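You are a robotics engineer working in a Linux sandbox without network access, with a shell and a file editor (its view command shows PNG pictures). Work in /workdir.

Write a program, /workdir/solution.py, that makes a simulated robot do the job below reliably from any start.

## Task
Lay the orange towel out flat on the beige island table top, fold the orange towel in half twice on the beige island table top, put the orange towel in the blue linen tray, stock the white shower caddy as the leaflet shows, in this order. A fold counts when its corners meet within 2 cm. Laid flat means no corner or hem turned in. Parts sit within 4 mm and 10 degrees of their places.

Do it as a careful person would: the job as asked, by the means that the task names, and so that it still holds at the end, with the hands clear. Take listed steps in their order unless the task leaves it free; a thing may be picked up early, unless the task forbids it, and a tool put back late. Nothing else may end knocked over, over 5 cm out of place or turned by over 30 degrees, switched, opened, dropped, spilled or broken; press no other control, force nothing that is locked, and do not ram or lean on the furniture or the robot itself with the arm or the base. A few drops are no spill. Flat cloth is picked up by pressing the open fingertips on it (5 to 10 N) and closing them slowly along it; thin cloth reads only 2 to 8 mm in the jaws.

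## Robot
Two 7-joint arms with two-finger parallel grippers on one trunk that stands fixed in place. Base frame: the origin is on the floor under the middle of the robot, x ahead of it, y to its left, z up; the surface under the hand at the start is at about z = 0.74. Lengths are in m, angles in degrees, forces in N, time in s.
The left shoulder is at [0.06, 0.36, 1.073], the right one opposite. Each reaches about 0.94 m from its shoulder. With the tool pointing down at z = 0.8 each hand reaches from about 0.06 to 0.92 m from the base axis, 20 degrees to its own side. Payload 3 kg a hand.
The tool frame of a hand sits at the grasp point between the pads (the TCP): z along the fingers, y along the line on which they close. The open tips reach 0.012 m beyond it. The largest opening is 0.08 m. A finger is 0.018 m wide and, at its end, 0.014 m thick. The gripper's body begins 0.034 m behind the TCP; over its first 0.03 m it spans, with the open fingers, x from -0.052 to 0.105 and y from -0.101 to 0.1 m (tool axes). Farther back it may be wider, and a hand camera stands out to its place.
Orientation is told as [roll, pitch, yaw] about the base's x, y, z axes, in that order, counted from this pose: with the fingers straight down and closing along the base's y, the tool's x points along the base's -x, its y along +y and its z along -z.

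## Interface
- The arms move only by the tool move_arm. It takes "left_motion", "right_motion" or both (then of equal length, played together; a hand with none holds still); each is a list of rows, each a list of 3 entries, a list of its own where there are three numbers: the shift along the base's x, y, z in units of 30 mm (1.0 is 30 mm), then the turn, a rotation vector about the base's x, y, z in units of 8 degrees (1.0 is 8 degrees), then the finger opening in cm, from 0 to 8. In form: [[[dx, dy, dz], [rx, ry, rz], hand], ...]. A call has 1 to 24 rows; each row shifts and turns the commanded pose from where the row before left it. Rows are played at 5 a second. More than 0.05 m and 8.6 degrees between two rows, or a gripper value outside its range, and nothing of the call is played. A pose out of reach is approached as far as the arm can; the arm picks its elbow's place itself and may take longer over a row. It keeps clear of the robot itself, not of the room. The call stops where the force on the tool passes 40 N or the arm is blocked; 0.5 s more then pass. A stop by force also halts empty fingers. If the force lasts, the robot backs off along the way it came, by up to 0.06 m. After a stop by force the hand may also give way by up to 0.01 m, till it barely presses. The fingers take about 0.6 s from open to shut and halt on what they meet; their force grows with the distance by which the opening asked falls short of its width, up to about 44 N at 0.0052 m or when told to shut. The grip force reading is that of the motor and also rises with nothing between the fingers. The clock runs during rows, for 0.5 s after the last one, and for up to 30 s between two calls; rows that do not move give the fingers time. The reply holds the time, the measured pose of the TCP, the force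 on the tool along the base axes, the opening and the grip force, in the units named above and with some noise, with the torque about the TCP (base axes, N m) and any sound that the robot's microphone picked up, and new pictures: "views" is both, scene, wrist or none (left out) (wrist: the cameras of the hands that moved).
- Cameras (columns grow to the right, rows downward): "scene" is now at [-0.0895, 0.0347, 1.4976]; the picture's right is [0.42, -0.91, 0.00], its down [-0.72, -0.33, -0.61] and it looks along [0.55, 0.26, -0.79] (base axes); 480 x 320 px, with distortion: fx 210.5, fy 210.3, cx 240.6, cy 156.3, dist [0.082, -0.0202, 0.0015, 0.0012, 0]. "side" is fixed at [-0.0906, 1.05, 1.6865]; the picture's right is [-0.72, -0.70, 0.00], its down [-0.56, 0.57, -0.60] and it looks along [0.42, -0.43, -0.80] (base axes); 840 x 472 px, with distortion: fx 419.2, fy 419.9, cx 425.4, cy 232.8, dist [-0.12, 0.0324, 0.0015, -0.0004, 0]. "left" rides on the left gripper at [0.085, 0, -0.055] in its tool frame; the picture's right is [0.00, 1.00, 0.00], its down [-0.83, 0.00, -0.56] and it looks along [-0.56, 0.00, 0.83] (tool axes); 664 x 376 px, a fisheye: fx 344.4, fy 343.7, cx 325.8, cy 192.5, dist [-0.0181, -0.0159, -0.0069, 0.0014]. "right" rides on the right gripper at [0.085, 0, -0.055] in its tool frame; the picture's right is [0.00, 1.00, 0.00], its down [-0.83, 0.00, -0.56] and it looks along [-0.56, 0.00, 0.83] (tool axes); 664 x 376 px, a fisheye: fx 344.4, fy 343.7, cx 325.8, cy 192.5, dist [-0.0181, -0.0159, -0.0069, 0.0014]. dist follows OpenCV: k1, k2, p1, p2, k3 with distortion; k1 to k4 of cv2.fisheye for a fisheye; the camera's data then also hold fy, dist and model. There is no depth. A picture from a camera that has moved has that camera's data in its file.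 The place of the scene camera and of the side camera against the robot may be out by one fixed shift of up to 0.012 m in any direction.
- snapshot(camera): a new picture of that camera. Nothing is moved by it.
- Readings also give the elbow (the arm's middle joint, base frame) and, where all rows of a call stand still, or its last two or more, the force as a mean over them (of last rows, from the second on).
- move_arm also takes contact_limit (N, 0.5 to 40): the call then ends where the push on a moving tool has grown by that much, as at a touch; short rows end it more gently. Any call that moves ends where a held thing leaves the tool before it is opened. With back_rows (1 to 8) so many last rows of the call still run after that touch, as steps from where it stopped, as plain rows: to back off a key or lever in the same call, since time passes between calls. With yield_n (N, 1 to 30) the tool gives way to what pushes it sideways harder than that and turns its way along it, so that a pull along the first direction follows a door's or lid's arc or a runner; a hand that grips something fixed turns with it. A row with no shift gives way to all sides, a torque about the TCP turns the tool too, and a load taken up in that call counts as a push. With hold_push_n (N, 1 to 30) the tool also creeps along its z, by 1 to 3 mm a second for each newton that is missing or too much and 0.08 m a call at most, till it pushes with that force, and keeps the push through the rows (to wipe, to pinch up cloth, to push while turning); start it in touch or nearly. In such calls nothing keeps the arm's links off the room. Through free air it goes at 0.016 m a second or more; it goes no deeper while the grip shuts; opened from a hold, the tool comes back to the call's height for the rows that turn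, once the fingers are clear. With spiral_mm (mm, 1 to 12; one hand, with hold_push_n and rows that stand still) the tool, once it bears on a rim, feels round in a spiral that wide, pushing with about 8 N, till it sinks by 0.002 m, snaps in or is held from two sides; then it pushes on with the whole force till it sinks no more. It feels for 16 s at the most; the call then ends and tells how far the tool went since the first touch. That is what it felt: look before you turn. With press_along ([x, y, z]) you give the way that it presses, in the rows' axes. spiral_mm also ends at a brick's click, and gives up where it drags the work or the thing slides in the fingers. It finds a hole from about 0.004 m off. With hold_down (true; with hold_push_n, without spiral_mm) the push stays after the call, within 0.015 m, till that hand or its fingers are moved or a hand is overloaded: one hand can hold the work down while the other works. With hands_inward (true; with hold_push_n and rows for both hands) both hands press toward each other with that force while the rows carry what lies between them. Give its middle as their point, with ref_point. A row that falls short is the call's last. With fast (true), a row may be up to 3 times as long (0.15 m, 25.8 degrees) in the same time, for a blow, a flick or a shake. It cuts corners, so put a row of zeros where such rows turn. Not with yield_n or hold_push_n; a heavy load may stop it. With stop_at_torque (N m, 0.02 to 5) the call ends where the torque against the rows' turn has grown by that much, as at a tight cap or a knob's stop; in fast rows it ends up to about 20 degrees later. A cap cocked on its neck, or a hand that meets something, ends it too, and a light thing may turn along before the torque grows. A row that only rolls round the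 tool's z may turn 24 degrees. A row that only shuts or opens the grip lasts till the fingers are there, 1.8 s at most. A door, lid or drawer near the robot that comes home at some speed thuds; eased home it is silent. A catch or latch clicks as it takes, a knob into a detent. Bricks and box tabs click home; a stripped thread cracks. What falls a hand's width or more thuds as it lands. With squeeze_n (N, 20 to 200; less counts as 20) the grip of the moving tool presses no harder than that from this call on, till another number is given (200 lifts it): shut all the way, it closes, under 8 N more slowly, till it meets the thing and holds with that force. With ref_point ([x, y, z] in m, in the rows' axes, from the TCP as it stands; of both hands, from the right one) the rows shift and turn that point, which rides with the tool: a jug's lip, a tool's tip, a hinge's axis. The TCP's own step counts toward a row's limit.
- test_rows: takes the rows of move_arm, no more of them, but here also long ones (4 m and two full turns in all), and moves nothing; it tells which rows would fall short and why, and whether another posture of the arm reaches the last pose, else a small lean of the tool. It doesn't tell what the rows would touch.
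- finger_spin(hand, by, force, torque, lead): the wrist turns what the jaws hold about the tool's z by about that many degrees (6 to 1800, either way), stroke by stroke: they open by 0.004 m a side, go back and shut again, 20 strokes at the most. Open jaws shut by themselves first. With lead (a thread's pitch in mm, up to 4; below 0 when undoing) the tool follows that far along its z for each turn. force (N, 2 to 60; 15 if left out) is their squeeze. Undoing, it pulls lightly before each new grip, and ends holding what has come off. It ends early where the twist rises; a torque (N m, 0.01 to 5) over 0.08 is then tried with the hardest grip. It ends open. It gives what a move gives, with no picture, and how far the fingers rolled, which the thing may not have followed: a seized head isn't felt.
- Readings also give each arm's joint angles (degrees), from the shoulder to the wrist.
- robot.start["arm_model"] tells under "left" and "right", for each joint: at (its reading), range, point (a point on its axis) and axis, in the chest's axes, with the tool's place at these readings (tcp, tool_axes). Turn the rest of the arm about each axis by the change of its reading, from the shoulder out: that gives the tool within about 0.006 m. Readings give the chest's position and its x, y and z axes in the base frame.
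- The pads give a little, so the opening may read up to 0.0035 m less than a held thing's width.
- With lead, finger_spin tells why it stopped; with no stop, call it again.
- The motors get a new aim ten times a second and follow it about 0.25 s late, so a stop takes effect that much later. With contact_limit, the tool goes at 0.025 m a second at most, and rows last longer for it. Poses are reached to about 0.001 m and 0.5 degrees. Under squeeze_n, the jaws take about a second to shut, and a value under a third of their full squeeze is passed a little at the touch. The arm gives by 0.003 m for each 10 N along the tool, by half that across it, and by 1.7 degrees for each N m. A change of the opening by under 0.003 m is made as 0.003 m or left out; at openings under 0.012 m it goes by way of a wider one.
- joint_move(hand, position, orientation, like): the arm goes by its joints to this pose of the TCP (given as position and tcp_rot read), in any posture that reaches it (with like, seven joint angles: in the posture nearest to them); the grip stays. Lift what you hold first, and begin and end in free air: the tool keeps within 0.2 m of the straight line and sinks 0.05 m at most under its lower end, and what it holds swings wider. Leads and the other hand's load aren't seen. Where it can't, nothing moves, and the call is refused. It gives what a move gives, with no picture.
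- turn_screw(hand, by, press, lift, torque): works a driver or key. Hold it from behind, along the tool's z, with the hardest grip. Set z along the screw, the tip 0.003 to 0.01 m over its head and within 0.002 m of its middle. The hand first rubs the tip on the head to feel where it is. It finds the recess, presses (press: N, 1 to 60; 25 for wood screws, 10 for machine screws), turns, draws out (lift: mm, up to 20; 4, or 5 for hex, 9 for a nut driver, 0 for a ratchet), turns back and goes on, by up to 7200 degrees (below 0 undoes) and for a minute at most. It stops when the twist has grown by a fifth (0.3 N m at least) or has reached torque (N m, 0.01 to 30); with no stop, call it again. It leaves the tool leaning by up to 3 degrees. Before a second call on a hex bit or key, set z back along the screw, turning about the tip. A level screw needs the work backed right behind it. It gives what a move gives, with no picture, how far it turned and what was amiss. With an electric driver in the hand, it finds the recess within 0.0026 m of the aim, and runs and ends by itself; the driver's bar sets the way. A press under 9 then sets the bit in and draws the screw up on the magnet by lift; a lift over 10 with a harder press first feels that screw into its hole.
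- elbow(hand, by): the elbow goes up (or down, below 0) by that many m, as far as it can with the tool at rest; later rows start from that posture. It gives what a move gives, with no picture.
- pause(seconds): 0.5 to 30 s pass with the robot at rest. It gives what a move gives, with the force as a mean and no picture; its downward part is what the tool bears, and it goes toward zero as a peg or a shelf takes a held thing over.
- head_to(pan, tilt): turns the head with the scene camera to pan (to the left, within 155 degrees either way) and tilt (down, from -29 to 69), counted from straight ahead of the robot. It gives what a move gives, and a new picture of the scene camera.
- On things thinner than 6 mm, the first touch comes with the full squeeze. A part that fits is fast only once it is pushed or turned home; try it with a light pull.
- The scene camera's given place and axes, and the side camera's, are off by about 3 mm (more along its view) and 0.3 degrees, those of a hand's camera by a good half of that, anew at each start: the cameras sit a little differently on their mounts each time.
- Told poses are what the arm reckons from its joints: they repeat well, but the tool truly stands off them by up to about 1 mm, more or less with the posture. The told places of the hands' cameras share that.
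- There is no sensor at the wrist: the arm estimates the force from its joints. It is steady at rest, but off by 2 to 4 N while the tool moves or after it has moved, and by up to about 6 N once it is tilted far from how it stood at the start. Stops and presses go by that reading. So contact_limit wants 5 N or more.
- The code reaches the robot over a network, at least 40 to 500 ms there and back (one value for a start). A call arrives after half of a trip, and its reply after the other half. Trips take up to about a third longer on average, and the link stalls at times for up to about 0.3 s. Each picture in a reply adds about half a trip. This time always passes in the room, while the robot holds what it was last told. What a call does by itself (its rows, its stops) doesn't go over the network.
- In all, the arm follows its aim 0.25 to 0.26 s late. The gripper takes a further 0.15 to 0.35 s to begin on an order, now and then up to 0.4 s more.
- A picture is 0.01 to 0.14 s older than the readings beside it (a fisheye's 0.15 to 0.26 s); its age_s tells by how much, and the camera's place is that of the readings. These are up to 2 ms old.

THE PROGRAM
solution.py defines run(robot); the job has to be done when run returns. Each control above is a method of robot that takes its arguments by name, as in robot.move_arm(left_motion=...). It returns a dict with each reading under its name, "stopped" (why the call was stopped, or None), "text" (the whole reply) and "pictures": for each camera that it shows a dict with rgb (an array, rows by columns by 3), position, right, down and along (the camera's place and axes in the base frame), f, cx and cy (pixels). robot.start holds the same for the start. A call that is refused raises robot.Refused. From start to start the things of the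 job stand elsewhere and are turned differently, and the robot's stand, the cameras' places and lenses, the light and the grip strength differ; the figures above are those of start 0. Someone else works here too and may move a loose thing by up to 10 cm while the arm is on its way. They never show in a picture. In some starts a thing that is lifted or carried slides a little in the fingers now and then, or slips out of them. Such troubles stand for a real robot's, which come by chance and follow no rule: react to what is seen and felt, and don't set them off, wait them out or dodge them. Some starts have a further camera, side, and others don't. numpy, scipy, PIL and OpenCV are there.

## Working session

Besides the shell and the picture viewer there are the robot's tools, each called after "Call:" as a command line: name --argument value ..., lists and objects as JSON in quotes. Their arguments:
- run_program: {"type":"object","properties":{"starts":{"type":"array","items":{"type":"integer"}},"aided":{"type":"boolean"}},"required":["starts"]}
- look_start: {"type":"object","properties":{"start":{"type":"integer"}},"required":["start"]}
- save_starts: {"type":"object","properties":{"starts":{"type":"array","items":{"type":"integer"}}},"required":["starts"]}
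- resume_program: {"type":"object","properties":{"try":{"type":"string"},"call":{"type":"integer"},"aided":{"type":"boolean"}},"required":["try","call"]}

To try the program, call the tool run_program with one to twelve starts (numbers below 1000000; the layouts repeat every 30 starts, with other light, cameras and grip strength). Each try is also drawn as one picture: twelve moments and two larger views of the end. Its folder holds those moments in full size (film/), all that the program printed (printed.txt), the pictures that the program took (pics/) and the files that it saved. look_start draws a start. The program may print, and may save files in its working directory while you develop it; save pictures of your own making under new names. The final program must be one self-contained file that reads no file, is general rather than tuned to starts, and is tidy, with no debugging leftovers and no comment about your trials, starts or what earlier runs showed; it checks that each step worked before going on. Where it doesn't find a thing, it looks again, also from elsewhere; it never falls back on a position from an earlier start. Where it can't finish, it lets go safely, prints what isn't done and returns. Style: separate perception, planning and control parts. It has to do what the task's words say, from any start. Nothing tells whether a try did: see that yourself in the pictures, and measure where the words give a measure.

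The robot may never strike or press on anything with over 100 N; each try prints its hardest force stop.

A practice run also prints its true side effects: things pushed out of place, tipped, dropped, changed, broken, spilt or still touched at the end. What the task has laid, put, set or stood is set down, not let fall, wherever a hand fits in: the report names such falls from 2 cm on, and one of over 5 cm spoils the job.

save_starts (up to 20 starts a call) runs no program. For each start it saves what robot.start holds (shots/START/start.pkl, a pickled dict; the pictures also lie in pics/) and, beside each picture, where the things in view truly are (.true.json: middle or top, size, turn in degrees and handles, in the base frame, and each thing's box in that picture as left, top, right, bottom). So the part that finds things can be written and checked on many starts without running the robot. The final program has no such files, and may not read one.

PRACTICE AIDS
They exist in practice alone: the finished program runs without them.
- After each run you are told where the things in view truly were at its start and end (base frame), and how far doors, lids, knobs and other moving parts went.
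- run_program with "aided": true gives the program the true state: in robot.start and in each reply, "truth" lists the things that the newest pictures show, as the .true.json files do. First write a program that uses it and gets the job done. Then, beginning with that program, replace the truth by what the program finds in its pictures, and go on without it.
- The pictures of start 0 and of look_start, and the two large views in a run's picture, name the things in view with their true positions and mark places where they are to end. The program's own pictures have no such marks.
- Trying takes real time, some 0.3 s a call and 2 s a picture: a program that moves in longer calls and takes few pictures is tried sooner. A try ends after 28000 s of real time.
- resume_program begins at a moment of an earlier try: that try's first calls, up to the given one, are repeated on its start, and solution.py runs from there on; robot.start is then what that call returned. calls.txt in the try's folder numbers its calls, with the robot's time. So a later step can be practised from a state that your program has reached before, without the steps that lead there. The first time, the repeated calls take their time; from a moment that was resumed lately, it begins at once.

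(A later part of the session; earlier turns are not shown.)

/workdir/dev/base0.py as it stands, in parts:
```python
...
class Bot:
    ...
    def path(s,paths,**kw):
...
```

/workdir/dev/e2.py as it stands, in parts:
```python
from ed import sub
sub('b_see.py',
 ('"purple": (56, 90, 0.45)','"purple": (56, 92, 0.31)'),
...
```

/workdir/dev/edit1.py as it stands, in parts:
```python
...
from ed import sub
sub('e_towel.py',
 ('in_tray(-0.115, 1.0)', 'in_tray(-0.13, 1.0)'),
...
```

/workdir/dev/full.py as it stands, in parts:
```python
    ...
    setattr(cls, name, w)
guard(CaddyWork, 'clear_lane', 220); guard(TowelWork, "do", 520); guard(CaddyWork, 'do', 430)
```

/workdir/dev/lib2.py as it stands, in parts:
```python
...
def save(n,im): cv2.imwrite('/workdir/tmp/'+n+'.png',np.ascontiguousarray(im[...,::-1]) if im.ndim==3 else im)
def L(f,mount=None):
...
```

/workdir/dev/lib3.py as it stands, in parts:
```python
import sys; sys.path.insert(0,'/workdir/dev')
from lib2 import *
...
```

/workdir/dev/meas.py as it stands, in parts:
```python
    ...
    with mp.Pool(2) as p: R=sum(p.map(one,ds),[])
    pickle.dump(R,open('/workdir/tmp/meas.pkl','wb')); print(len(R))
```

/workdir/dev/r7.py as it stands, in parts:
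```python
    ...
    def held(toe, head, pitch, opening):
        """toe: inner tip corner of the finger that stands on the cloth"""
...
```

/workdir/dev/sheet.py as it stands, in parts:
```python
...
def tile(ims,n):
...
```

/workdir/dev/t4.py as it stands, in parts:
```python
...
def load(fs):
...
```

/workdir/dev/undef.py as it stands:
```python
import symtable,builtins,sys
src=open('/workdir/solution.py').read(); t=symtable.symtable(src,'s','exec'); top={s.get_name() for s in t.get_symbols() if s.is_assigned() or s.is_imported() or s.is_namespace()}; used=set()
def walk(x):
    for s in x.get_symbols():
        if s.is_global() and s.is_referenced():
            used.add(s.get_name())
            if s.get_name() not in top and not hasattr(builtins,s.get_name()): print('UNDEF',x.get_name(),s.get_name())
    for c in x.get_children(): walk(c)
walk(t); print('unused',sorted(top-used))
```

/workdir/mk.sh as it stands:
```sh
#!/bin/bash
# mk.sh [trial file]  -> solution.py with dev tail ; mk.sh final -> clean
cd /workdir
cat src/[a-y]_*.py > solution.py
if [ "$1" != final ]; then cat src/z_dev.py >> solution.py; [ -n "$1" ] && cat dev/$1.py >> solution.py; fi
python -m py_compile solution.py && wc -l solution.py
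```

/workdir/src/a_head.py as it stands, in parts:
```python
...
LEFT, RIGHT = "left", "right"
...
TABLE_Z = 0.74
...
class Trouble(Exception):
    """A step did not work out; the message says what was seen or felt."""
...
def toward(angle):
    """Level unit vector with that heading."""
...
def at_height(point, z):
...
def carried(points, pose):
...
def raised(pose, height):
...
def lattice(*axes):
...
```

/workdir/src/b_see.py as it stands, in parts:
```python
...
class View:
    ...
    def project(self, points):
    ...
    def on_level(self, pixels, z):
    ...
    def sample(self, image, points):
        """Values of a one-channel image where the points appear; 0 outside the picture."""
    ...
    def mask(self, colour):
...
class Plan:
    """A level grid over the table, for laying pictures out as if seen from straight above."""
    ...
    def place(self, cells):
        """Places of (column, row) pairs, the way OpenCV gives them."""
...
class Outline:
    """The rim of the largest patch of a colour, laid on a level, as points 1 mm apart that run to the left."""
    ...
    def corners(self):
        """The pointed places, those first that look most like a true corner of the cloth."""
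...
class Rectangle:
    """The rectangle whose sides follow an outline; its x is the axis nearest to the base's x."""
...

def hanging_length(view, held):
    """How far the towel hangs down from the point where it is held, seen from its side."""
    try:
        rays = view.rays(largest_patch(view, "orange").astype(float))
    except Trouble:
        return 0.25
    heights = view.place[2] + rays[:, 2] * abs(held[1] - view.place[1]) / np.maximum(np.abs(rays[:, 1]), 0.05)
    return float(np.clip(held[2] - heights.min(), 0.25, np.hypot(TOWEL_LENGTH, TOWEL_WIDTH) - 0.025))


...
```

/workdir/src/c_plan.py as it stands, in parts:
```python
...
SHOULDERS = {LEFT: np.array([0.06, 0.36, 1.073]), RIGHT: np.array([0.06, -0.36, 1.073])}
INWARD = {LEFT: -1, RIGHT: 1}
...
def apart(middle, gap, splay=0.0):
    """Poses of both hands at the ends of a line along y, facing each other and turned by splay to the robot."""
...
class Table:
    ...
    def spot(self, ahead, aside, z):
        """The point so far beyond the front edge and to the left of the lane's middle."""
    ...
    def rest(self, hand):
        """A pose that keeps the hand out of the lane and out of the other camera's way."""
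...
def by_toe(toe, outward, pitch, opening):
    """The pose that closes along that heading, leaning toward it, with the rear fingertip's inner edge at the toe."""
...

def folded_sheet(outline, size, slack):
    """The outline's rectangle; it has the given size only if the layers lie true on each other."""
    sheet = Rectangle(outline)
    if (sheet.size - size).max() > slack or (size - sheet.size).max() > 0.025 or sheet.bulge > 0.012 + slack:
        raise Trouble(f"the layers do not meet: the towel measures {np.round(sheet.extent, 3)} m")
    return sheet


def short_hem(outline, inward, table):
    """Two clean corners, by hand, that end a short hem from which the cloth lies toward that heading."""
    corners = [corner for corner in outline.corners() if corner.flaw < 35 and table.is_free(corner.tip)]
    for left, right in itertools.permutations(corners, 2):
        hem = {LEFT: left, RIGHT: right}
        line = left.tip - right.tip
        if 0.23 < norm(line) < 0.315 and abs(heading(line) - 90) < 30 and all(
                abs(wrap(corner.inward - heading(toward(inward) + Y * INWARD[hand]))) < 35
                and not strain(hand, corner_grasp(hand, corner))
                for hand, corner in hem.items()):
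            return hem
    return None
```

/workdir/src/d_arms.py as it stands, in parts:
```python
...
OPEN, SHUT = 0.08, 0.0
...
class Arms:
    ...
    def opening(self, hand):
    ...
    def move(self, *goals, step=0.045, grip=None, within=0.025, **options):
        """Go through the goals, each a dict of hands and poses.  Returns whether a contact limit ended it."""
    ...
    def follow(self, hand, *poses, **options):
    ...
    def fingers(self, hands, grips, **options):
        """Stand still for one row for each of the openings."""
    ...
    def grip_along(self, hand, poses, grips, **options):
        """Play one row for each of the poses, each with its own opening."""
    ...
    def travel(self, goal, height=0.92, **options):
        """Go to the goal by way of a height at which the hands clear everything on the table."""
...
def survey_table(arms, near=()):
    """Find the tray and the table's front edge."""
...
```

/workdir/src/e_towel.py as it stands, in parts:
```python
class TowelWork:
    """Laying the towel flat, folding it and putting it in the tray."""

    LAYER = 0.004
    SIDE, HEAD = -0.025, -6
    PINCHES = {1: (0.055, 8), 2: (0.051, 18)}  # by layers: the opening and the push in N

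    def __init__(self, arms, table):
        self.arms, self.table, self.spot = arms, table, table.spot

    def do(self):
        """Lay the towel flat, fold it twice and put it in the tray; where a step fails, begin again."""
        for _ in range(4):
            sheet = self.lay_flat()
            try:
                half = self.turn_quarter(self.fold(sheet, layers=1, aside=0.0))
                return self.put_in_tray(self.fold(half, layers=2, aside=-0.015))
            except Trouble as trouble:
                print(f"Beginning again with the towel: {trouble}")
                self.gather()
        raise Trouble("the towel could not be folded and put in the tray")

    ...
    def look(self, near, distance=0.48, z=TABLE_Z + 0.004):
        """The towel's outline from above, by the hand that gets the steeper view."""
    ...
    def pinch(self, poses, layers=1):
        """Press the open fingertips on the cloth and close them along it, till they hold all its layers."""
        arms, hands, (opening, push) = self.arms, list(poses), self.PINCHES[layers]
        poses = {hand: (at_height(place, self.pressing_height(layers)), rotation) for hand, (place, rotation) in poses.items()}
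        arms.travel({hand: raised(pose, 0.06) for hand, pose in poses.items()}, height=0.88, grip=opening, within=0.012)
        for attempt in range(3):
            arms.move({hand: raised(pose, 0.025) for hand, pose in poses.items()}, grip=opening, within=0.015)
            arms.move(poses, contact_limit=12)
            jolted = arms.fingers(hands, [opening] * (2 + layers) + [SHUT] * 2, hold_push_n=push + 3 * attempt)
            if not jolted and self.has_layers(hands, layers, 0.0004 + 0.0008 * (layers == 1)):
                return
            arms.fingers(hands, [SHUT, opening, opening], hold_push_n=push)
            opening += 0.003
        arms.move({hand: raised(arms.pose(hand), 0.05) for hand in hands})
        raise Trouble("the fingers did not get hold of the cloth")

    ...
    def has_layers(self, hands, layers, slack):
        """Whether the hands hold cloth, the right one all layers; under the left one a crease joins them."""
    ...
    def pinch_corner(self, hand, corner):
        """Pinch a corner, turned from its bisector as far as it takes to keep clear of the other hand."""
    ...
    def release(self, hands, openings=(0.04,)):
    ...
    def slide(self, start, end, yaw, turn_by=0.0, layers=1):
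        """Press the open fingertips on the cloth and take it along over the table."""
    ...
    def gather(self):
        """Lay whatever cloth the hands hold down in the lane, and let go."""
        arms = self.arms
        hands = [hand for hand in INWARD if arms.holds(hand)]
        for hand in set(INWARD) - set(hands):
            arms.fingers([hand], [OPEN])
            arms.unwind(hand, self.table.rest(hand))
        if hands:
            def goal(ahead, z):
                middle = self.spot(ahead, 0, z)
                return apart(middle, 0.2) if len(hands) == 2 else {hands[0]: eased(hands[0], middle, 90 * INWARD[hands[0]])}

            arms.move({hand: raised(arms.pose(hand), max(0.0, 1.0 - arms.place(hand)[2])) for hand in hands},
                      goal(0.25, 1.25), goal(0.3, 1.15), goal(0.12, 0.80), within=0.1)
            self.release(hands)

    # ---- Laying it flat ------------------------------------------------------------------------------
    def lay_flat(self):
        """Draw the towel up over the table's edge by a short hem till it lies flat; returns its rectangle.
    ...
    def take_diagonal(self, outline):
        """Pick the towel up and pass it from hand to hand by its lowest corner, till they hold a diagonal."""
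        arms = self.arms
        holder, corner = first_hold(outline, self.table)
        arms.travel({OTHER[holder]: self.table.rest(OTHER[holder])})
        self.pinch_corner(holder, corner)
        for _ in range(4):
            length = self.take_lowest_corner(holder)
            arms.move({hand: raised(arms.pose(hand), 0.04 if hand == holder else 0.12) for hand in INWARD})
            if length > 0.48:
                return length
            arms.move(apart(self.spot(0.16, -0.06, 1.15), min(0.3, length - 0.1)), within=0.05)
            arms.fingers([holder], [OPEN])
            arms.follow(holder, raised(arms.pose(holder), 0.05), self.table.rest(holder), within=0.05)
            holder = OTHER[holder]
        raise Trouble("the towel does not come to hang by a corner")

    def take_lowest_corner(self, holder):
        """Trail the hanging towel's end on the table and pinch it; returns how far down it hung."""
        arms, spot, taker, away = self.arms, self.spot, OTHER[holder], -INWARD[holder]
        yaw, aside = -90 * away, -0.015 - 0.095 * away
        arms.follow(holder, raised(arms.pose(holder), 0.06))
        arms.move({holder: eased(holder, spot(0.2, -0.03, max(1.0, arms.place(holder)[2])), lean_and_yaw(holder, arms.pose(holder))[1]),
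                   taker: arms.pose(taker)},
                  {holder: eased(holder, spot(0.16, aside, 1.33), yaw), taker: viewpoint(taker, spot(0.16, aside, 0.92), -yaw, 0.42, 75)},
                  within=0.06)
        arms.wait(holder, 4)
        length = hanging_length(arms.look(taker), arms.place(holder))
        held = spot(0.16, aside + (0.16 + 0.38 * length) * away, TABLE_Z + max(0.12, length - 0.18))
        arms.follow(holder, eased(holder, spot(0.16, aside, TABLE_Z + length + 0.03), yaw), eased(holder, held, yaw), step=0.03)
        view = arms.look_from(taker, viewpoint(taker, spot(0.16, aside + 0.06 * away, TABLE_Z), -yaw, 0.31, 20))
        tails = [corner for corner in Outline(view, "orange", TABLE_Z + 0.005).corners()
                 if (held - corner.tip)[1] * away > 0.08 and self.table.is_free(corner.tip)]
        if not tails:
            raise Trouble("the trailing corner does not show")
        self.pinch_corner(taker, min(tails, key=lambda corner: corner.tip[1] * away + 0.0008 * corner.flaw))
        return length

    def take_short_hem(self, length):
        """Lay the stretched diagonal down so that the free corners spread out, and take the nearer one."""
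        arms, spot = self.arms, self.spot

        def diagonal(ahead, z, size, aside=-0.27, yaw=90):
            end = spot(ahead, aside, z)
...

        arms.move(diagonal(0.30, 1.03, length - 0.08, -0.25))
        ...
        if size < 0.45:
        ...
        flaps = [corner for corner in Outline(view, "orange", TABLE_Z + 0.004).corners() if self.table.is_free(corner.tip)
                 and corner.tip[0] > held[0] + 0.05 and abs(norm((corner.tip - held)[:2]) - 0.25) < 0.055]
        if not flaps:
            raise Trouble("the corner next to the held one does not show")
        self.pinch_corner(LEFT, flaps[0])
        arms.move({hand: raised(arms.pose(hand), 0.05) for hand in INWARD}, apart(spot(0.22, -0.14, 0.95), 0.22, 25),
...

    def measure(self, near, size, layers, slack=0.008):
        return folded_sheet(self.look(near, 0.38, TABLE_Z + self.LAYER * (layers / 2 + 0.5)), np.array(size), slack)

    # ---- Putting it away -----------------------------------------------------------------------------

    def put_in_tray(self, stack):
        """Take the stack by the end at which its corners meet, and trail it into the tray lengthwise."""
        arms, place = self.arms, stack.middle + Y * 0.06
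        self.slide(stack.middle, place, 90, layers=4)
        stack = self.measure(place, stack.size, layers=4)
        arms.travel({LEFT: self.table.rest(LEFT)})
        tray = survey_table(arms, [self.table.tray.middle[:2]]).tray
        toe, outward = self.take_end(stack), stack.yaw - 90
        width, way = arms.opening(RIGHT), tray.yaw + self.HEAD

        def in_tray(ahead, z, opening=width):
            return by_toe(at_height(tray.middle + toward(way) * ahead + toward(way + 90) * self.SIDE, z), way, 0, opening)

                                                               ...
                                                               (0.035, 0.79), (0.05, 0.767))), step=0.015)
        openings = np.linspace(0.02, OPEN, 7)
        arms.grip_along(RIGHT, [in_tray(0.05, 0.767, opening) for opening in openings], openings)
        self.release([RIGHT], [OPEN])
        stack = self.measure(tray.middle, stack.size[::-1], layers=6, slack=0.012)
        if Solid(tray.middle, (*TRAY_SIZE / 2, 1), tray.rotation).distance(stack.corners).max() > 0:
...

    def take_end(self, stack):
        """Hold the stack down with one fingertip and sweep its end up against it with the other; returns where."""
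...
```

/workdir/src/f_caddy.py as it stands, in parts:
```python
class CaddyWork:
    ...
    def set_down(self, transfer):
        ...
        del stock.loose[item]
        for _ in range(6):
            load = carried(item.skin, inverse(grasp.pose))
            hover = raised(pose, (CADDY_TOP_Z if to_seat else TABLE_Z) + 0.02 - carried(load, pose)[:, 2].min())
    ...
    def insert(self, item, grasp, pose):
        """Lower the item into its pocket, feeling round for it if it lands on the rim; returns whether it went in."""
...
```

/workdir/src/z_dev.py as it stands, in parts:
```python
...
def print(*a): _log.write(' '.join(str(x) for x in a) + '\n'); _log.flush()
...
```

```bash
cd /workdir; python - <<'E'
import sys; sys.path.insert(0,'/workdir/dev'); from ed import sub
sub('e_towel.py',
('''        for _ in range(4):
            sheet = self.lay_flat()''','''        for _ in range(6):
            sheet = self.lay_flat()'''),
('''self.has_layers(hands, layers, 0.0004 + 0.0008 * (layers == 1)):''','''self.has_layers(hands, layers, 0.0012 if layers == 1 else 0.0004 + 0.0007 * attempt):'''),
('''        if hands:
            def goal(ahead, z):''','''        if any(arms.place(hand)[2] > TABLE_Z + 0.04 for hand in hands):
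            def goal(ahead, z):'''),
('''goal(0.12, 0.80), within=0.1)
            self.release(hands)''','''goal(0.12, 0.80), within=0.1)
        if hands:
            self.release(hands)'''),
('''            arms.move(apart(self.spot(0.16, -0.06, 1.15), min(0.3, length - 0.1)), within=0.05)
''','''            arms.move(apart(self.spot(0.16, -0.05 * INWARD[holder], 1.27), 0.2), within=0.05)
'''),
('''aside = -90 * away, -0.015 - 0.095 * away
''','''aside = -90 * away, min(-0.015 - 0.095 * away, SHOULDERS[LEFT][1] - self.table.lane)
'''),
('''corner.tip[0] > held[0] + 0.05 and''','''corner.tip[0] > held[0] + 0.07 and'''),
('''self.pinch_corner(LEFT, flaps[0])''','''self.pinch_corner(LEFT, max(flaps, key=lambda corner: corner.tip[0] - 0.002 * corner.flaw))'''),
('''    def measure(self, near, size, layers, slack=0.008):
        return folded_sheet(self.look(near, 0.38, TABLE_Z + self.LAYER * (layers / 2 + 0.5)), np.array(size), slack)
''','''    def measure(self, near, size, layers, slack=0.008):
        outline = self.look(near, 0.38, TABLE_Z + self.LAYER * (layers / 2 + 0.5))
        return folded_sheet(outline, np.array(size), slack, 0.0125 if layers == 2 else 0.025)
'''))
sub('c_plan.py', (('def folded_sheet','def short_hem'),'''def folded_sheet(outline, size, slack, rounding):
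    """The outline's rectangle; it has the given size and full corners only if the layers lie true on each other."""
    sheet = Rectangle(outline)
    if (sheet.size - size).max() > slack or (size - sheet.size).max() > 0.025 or sheet.bulge > 0.012 + slack:
        raise Trouble(f"the layers do not meet: the towel measures {np.round(sheet.extent, 3)} m")
    if sheet.corner_gaps.max() > rounding:
        raise Trouble("the layers do not meet at a corner")
    return sheet


'''))
E
grep -n "def short_hem" -B3 src/c_plan.py | head; cat > dev/t17.py <<'E'
from lib3 import *
R=[r for r in pickle.load(open('/workdir/tmp/meas.pkl','rb')) if r['kind']=='f2']
seen=set(); ims=[]
for r in sorted(R,key=lambda r:r['e']):
    if r['run'] not in sys.argv[1:] or r['run'] in seen: continue
    seen.add(r['run'])
    v,T=L(r['f']); o=Outline(v,'orange',TABLE_Z+0.01); q=Rectangle(o); c=q.corners[0]
    pl=Plan((c[0]-0.02,c[1]-0.02),(c[0]+0.06,c[1]+0.10),0.00033,TABLE_Z+0.014)
    im=np.dstack([v.sample(v.rgb[...,k].astype(np.float32),pl.points) for k in range(3)]).clip(0,255).astype(np.uint8).copy()
    for i,p in enumerate(r['c'][np.argsort(r['c'][:,2])]):
        w=v.on_level(v.project(p),TABLE_Z+0.014); u=((w[:2]-pl.low)/pl.step)[::-1].astype(int)
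        cv2.putText(im,str(i),tuple(int(x) for x in u+(-3,4)),0,0.35,(0,0,255),1)
    cv2.putText(im,f"{r['run']} {r['e']:.0f}",(4,14),0,0.5,(0,0,0),1); ims.append(im)
save('a',tile(ims,3))
E
cd dev; python t17.py 072_244 072_250 072_242 072_248 062_228 062_225
```

```text
182-    return sheet
183-
184-
185:def short_hem(outline, inward, table):
```

View /workdir/tmp/a.png

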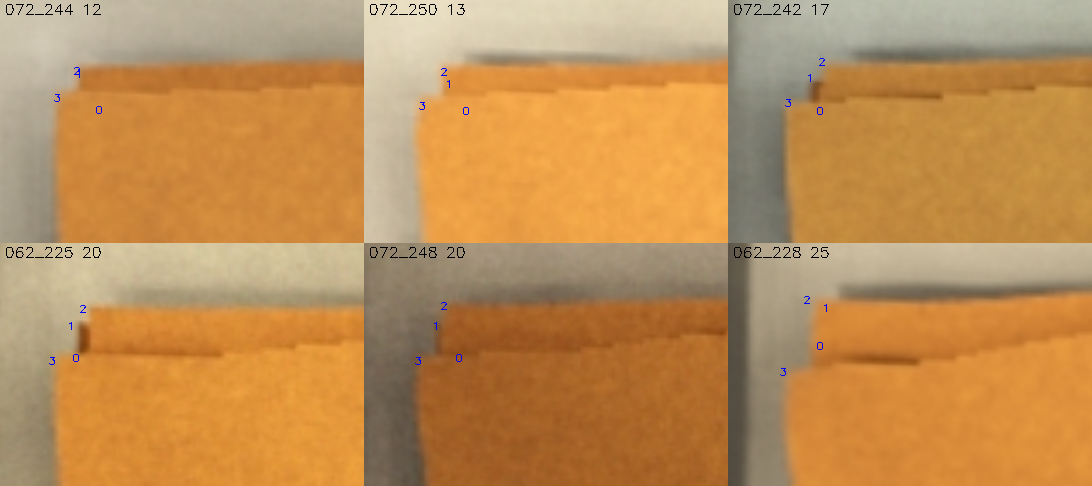

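```bash
cd /workdir; python - <<'E'
import sys; sys.path.insert(0,'/workdir/dev'); from ed import sub
sub('b_see.py', ('def hanging_length(view, held):','''def overhang(view, stack):
    """How far the inner layers stand out from under the top one, by the step in shade at the stack's near right corner."""
    step = 0.0005
    grid = lattice(np.arange(-0.015, 0.036, step), np.arange(0.014, 0.034, 0.002), [0.004])[:, :, 0]
    points = carried(grid, (stack.corners[0], stack.rotation))
    rim = (view.sample(view.mask("orange"), points).mean(1) > 0.5).argmax()
    shade = np.log(view.sample(view.grey, points).mean(1) + 10)
    changes = np.abs(ndimage.gaussian_filter1d(shade, 2, order=1))[rim + 12:]
    return (changes.argmax() + 12) * step if changes.max(initial=0) > 0.005 else 0.0


def hanging_length(view, held):'''))
E
cat > dev/t18.py <<'E'
from lib3 import *
R=[r for r in pickle.load(open('/workdir/tmp/meas.pkl','rb')) if r['kind']=='f2']
out=[]
for r in sorted(R,key=lambda r:r['e']):
    v,T=L(r['f']); o=Outline(v,'orange',TABLE_Z+0.01); q=Rectangle(o); c=r['c'][np.argsort(r['c'][:,2])]
    grid = lattice(np.arange(-0.015, 0.036, 0.0005), np.arange(0.014, 0.034, 0.002), [0.004])[:, :, 0]
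    p=carried(grid,(q.corners[0],q.rotation)); rim=(v.sample(v.mask("orange"), p).mean(1) > 0.5).argmax()
    ch=np.abs(ndimage.gaussian_filter1d(np.log(v.sample(v.grey,p).mean(1)+10),2,order=1))[rim+12:]
    out.append(f"{r['run']} e={r['e']:.0f} dx={(c[3,0]-c[2,0])*1e3:.0f} oh={overhang(v,q)*1e3:.1f} k={ch.max():.3f}/{np.median(ch):.3f}")
for i in range(0,len(out),2): print(' | '.join(out[i:i+2]))
E
cd dev; python t18.py
```

```text
072_244 e=12 dx=10 oh=9.0 k=0.024/0.001 | 072_244 e=12 dx=10 oh=9.0 k=0.024/0.001
072_250 e=13 dx=12 oh=9.5 k=0.019/0.001 | 072_250 e=13 dx=12 oh=10.5 k=0.037/0.001
062_210 e=14 dx=11 oh=9.5 k=0.021/0.001 | 072_263 e=14 dx=10 oh=8.0 k=0.021/0.001
072_263 e=14 dx=10 oh=8.5 k=0.024/0.001 | 062_239 e=15 dx=14 oh=13.5 k=0.022/0.001
072_241 e=15 dx=12 oh=11.0 k=0.018/0.001 | 070_180 e=15 dx=12 oh=9.0 k=0.019/0.001
071_180 e=15 dx=12 oh=9.0 k=0.019/0.001 | 062_219 e=16 dx=14 oh=13.5 k=0.021/0.001
072_241 e=16 dx=13 oh=11.0 k=0.018/0.001 | 062_220 e=16 dx=14 oh=11.0 k=0.018/0.001
062_222 e=16 dx=8 oh=7.0 k=0.028/0.001 | 062_216 e=17 dx=14 oh=12.5 k=0.025/0.001
072_242 e=17 dx=14 oh=12.0 k=0.028/0.002 | 072_242 e=17 dx=14 oh=11.0 k=0.017/0.001
072_263 e=19 dx=15 oh=14.0 k=0.027/0.001 | 072_263 e=20 dx=14 oh=12.5 k=0.018/0.001
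062_225 e=20 dx=18 oh=16.0 k=0.037/0.003 | 072_248 e=20 dx=19 oh=16.0 k=0.020/0.003
072_248 e=20 dx=19 oh=14.5 k=0.019/0.002 | 044_180 e=20 dx=20 oh=18.5 k=0.028/0.003
062_228 e=25 dx=24 oh=21.5 k=0.055/0.003 | 044_200 e=26 dx=22 oh=20.5 k=0.020/0.003
044_203 e=29 dx=26 oh=23.0 k=0.030/0.003 | 044_201 e=32 dx=29 oh=27.5 k=0.021/0.003
072_266 e=33 dx=2 oh=0.0 k=0.002/0.001 | 072_266 e=33 dx=2 oh=0.0 k=0.003/0.001
044_197 e=33 dx=31 oh=29.0 k=0.027/0.002 | 044_199 e=36 dx=32 oh=29.5 k=0.011/0.003
044_184 e=37 dx=26 oh=23.0 k=0.025/0.002 | 044_193 e=37 dx=34 oh=30.5 k=0.015/0.003
```

```bash
cd /workdir; python - <<'E'
import sys; sys.path.insert(0,'/workdir/dev'); from ed import sub
sub('e_towel.py',
('''    SIDE, HEAD = -0.025, -6
''','''    GRIP_ASIDE = -0.025  # the folded stack is held nearer to its open side, so that its corners are held too
    TRAIL_SKEW = -6  # held off its middle, it trails askew by this much
'''),
('''        return folded_sheet(outline, np.array(size), slack, 0.0125 if layers == 2 else 0.025)
''','''        sheet = folded_sheet(outline, np.array(size), slack, 0.0125 if layers == 2 else 0.025)
        if layers == 4 and not 0.0062 < overhang(outline.view, sheet) < 0.0147:
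            raise Trouble("the four corners lie too far apart")
        return sheet
'''),
(('    def put_in_tray(self, stack):','        def in_tray('),'''    def put_in_tray(self, stack):
        """Take the stack by the end at which its corners meet, and trail it into the tray lengthwise."""
        arms, place = self.arms, stack.middle + Y * 0.06
        self.slide(stack.middle, place, 90, layers=4)
        arms.travel({LEFT: self.table.rest(LEFT)})
        tray = survey_table(arms, [self.table.tray.middle[:2]]).tray
        toe, outward = self.take_end(place, stack.size)
        width, way = arms.opening(RIGHT), tray.yaw + self.TRAIL_SKEW

'''),
('toward(way + 90) * self.SIDE, z)','toward(way + 90) * self.GRIP_ASIDE, z)'),
('''        openings = np.linspace(0.02, OPEN, 7)
        arms.grip_along(RIGHT, [in_tray(0.05, 0.767, opening) for opening in openings], openings)
        self.release([RIGHT], [OPEN])
''','''        self.spread(lambda opening: in_tray(0.05, 0.767, opening))
'''))
s=open('src/e_towel.py').read(); i=s.index('    def take_end(')
s=s[:i]+'''    def take_end(self, place, size):
        """Hold the stack down with one fingertip and sweep its end up against it with the other; returns where and which way."""
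        arms = self.arms
        for push in (10, 12, 14):
            stack = self.measure(place, size, layers=4)
            toe = at_height(stack.middle + stack.rotation @ (self.GRIP_ASIDE, 0.068 - stack.size[1] / 2, 0), TABLE_Z + 0.017)
            outward = stack.yaw - 90
            first = by_toe(toe, outward, 10, OPEN)
            arms.travel({LEFT: self.table.rest(LEFT)})
            arms.travel({RIGHT: raised(first, 0.05)}, height=0.88, grip=OPEN, within=0.012)
            arms.follow(RIGHT, raised(first, 0.015))
            arms.follow(RIGHT, first, contact_limit=12)
            arms.fingers([RIGHT], [OPEN] * 4, hold_push_n=push)
            toe, openings = toe + arms.place(RIGHT) - first[0], np.linspace(OPEN, 0.018, 15)[1:]
            sweep = [by_toe(toe, outward, np.interp(opening, (0.035, OPEN), (18, 10)), opening) for opening in openings]
            if arms.grip_along(RIGHT, sweep + sweep[-1:] * 2, [*openings, SHUT, SHUT], hold_push_n=push):
                arms.fingers([RIGHT], [SHUT] * 2)
            if self.has_layers([RIGHT], 4, 0.003):
                return toe, outward
            self.spread(functools.partial(by_toe, toe + Z * 0.004, outward, 14))
        raise Trouble("the fingers did not get hold of all the layers")

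    def spread(self, pose_at):
        """Let go of the stack's end with the rear fingertip standing still, so that the end unrolls."""
        openings = np.linspace(0.02, OPEN, 7)
        self.arms.grip_along(RIGHT, [pose_at(opening) for opening in openings], openings)
        self.release([RIGHT], [OPEN])
'''
open('src/e_towel.py','w').write(s)
E
cat dev/r8.py; cat mr.sh; grep -n "^> put_in_tray" -B12 runs/072_start263/log.txt | grep -E " t=| snap " | cut -c1-60 | head; sed -n 175,180p runs/072_start263/calls.txt | cut -c1-100
```

```text
OFF = P.get('off', (0, 0))
def trial(robot):
    arms, w = setup(robot)
    for k, v in P.items(): setattr(TowelWork, k, v)
    stack = Rectangle(Outline(arms.look(LEFT), 'orange', 0.752)); peek('start', LEFT)
    ga = Arms.grip_along
    def g(self, *a, **k):
        r = ga(self, *a, **k); peek('grip', RIGHT); return r
    Arms.grip_along = g
    try: w.put_in_tray(stack)
    finally: peek('end', RIGHT)
#!/bin/bash
# mr.sh trial 'P dict'
cd /workdir; (cat dev/rs.py; echo "P = dict($2)"; cat dev/$1.py; echo "print('PARAMS', P)") > dev/_cur.py; ./mk.sh _cur >/dev/null
369-  174 t=318 m  l: [0.6091, 0.3215, 0.7768] [-9.5, -3.0, 
370-  175 t=319 m  l: [0.6094, 0.3217, 0.8598] [-9.9, -3.2, 
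373-  176 t=322 m  r: [0.5177, -0.0802, 1.0212] [0.0, 0.1, 4
374-  177 t=324 m  l: [0.5357, 0.1788, 1.0463] [-0.3, 22.8, 
375-  178 snap left look [[0.486, 0.124, 0.743], [0.482, 0.1
643-  308 t=588 m  l: [0.6075, 0.3204, 0.7756] [-10.1, -3.0,
644-  309 t=590 m  l: [0.6079, 0.3208, 0.8598] [-9.9, -3.0, 
647-  310 t=592 m  r: [0.5177, -0.0801, 1.0195] [0.0, -0.3, 
648-  311 t=594 m  l: [0.5354, 0.1786, 1.0464] [0.1, 23.1, -
649-  312 snap left look [[0.489, 0.115, 0.764], [0.492, 0.1
175 319.2 s move_arm
176 321.6 s move_arm
177 324.3 s move_arm
178 324.4 s snapshot
179 326.4 s move_arm
180 327.6 s move_arm
```

```bash
cd /workdir; cat dev/rs.py; grep -m2 -E "snap right" runs/072_start263/log.txt | cut -c1-80; ls runs/072_start263/snap_00*
```

```text
class FakeRect: pass
def fake(mid, yaw, size, z=0.75):
    r = FakeRect(); r.middle = np.array([*mid, z]); r.yaw = yaw; r.size = np.array(size); r.rotation = turn(yaw * Z)
    r.corners = r.middle + np.array([at_height(r.size / 2 * s, 0) for s in ((-1, -1), (1, -1), (1, 1), (-1, 1))]) @ r.rotation.T
    return r
def setup(robot):
    arms = Arms(robot); SPY[0].tag = 'setup'; arms.look(LEFT); T = SPY[0].truth
    tray = fake((0.49 + OFF[0], 0.015 + OFF[1]), 0.0, TRAY_SIZE, TRAY_RIM_Z)
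    return arms, TowelWork(arms, Table(0.282 + OFF[0], tray))
def peek(tag, hand=RIGHT):
    old = SPY[0].tag; SPY[0].tag = 'p_' + tag; ARMS[0].look(hand); SPY[0].tag = old
    t = SPY[0].truth['orange towel']; c = np.array(t['own_corners']) * 1e3
    D = np.linalg.norm(c[:, None] - c, axis=2).max(); H = np.linalg.norm((c[:, None] - c)[..., :2], axis=2).max(); m = c[2:].mean(0) * (1, 1, 0) + Z * 740; c = c[[0, 3, 2, 1]] - m
    print('PEEK', tag, f'3d={D:.0f} 2d={H:.0f} at', m[:2].round(), 'dx', c[:, 0].round(), 'dy', c[:, 1].round(), 'z', c[:, 2].round(), 'top', t['top_z'])
  3 snap right  [[0.616, 0.27, 0.742], [0.743, 0.205, 0.752], [0.736, 0.25, 0.77
  6 snap right  [[0.616, 0.27, 0.742], [0.743, 0.205, 0.752], [0.736, 0.25, 0.77
runs/072_start263/snap_003_right_.pkl
runs/072_start263/snap_006_right_.pkl
```

```bash
cd /workdir; ./mr.sh r8 "off=(0.1,-0.05)"; python dev/undef.py
```

```text
unused ['START', 'rect', 'run', 'trial']
```

Call:
resume_program --try "072_start263" --call 177 --aided true

```text
start 263: the program ran to its end; ended at 375 s after 33 calls; force stops 0; side effects: none; picture: runs/073_start263/film.png
truly, at the start (base frame, m): orange towel middle [0.625, 0.304, 0.763], its own corners [[0.616, 0.27, 0.742], [0.743, 0.205, 0.752], [0.736, 0.25, 0.773], [0.498, 0.318, 0.743]], 24% lying open; beige island table top top [0.774, 0.435, 0.74], turned -90.0 degrees; blue linen tray top [0.59, -0.035, 0.744], turned -90.0 degrees; green shampoo bottle middle [0.444, 0.447, 0.758], turned 0.0 degrees; blue shower gel bottle middle [0.55, 0.696, 0.797], turned 58.0 degrees; orange lotion bottle middle [0.455, 0.684, 0.797], turned -27.0 degrees; purple deodorant bottle middle [0.452, 0.62, 0.787], turned -118.0 degrees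; pink soap bar middle [0.518, 0.794, 0.751], turned 7.0 degrees; yellow nail brush middle [0.437, 0.753, 0.773], turned 157.0 degrees; blue linen tray middle [0.59, -0.035, 0.757], turned -90.0 degrees
truly, at the end (base frame, m): orange towel middle [0.586, -0.049, 0.757], its own corners [[0.685, -0.115, 0.747], [0.702, -0.112, 0.759], [0.698, -0.122, 0.754], [0.698, -0.12, 0.748]], 26% lying open; beige island table top top [0.774, 0.435, 0.74], turned -90.0 degrees; blue linen tray top [0.59, -0.035, 0.744], turned -90.0 degrees; green shampoo bottle middle [0.468, 0.919, 0.758], turned 61.0 degrees; blue shower gel bottle middle [0.55, 0.696, 0.797], turned 58.0 degrees; orange lotion bottle middle [0.455, 0.684, 0.797], turned -27.0 degrees; purple deodorant bottle middle [0.452, 0.62, 0.787], turned -118.0 degrees; pink soap bar middle [0.518, 0.794, 0.751], turned 7.0 degrees; yellow nail brush middle [0.437, 0.753, 0.773], turned 157.0 degrees; shower stock board middle [0.575, 0.635, 0.745], turned -90.0 degrees; white shower caddy middle [0.661, 0.65, 0.767], turned -90.0 degrees; blue linen tray middle [0.59, -0.035, 0.757], turned -90.0 degrees
```

```bash
cd /workdir; grep -E "PEEK|^[<!] (take_end|measure)|^> spread|hold_push_n': 1" runs/073_start263/log.txt | sed -E 's/ j=\[[^]]*\]//g' | cut -c1-170
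```

```text
PEEK start 3d=17 2d=14 at [475. 120.] dx [11.  3. -3.  7.] dy [ 4. -4.  4. -2.] z [ 3. 10. 13. 17.] top 0.774
< measure Rect(mid=[0.551 0.292] yaw=-2.5 size=[156.004 240.751] ext=[158.963 244.41 ] gaps=[ 9.522  4.85  14.224  1.968] bulge=10.4 whole=True)
  20 t=351 m {'hold_push_n': 10} r: [0.5223, 0.1997, 0.7609] [9.6, 0.2, -2.8] F[-1.8, -1.4, 10.1] o=0.0799 
  21 t=356 m {'hold_push_n': 10} r: [0.5237, 0.2316, 0.7617] [18.7, -0.4, -2.1] F[-0.1, -1.3, 12.2] o=0.0162 
PEEK grip 3d=34 2d=12 at [480. 217.] dx [ 8.  4. -4.  6.] dy [ 3. -1.  1. -1.] z [ 4. 25. 36. 37.] top 0.791
< take_end [[0.524 0.241 0.756], -92.4631]
> spread function real=1266
PEEK grip 3d=21 2d=17 at [ 698. -120.] dx [-13.   0.   0.   4.] dy [ 6.  0. -0.  8.] z [ 7.  8. 14. 19.] top 0.776
< measure Rect(mid=[ 0.581 -0.051] yaw=0.6 size=[238.266 157.858] ext=[241.573 161.708] gaps=[ 0.475  6.117  6.239 10.94 ] bulge=7.6 whole=True)
PEEK end 3d=21 2d=17 at [ 698. -121.] dx [-13.   0.   0.   4.] dy [ 6.  1. -1.  9.] z [ 7.  8. 14. 19.] top 0.775
```

```bash
cd /workdir; sed -i "s/'clear_lane', 220/'clear_lane', 300/; s/\"do\", 520/\"do\", 640/; s/'do', 430/'do', 480/" dev/full.py; ./mk.sh full; python dev/undef.py
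```

```text
2225 solution.py
unused ['START', 'run']
```

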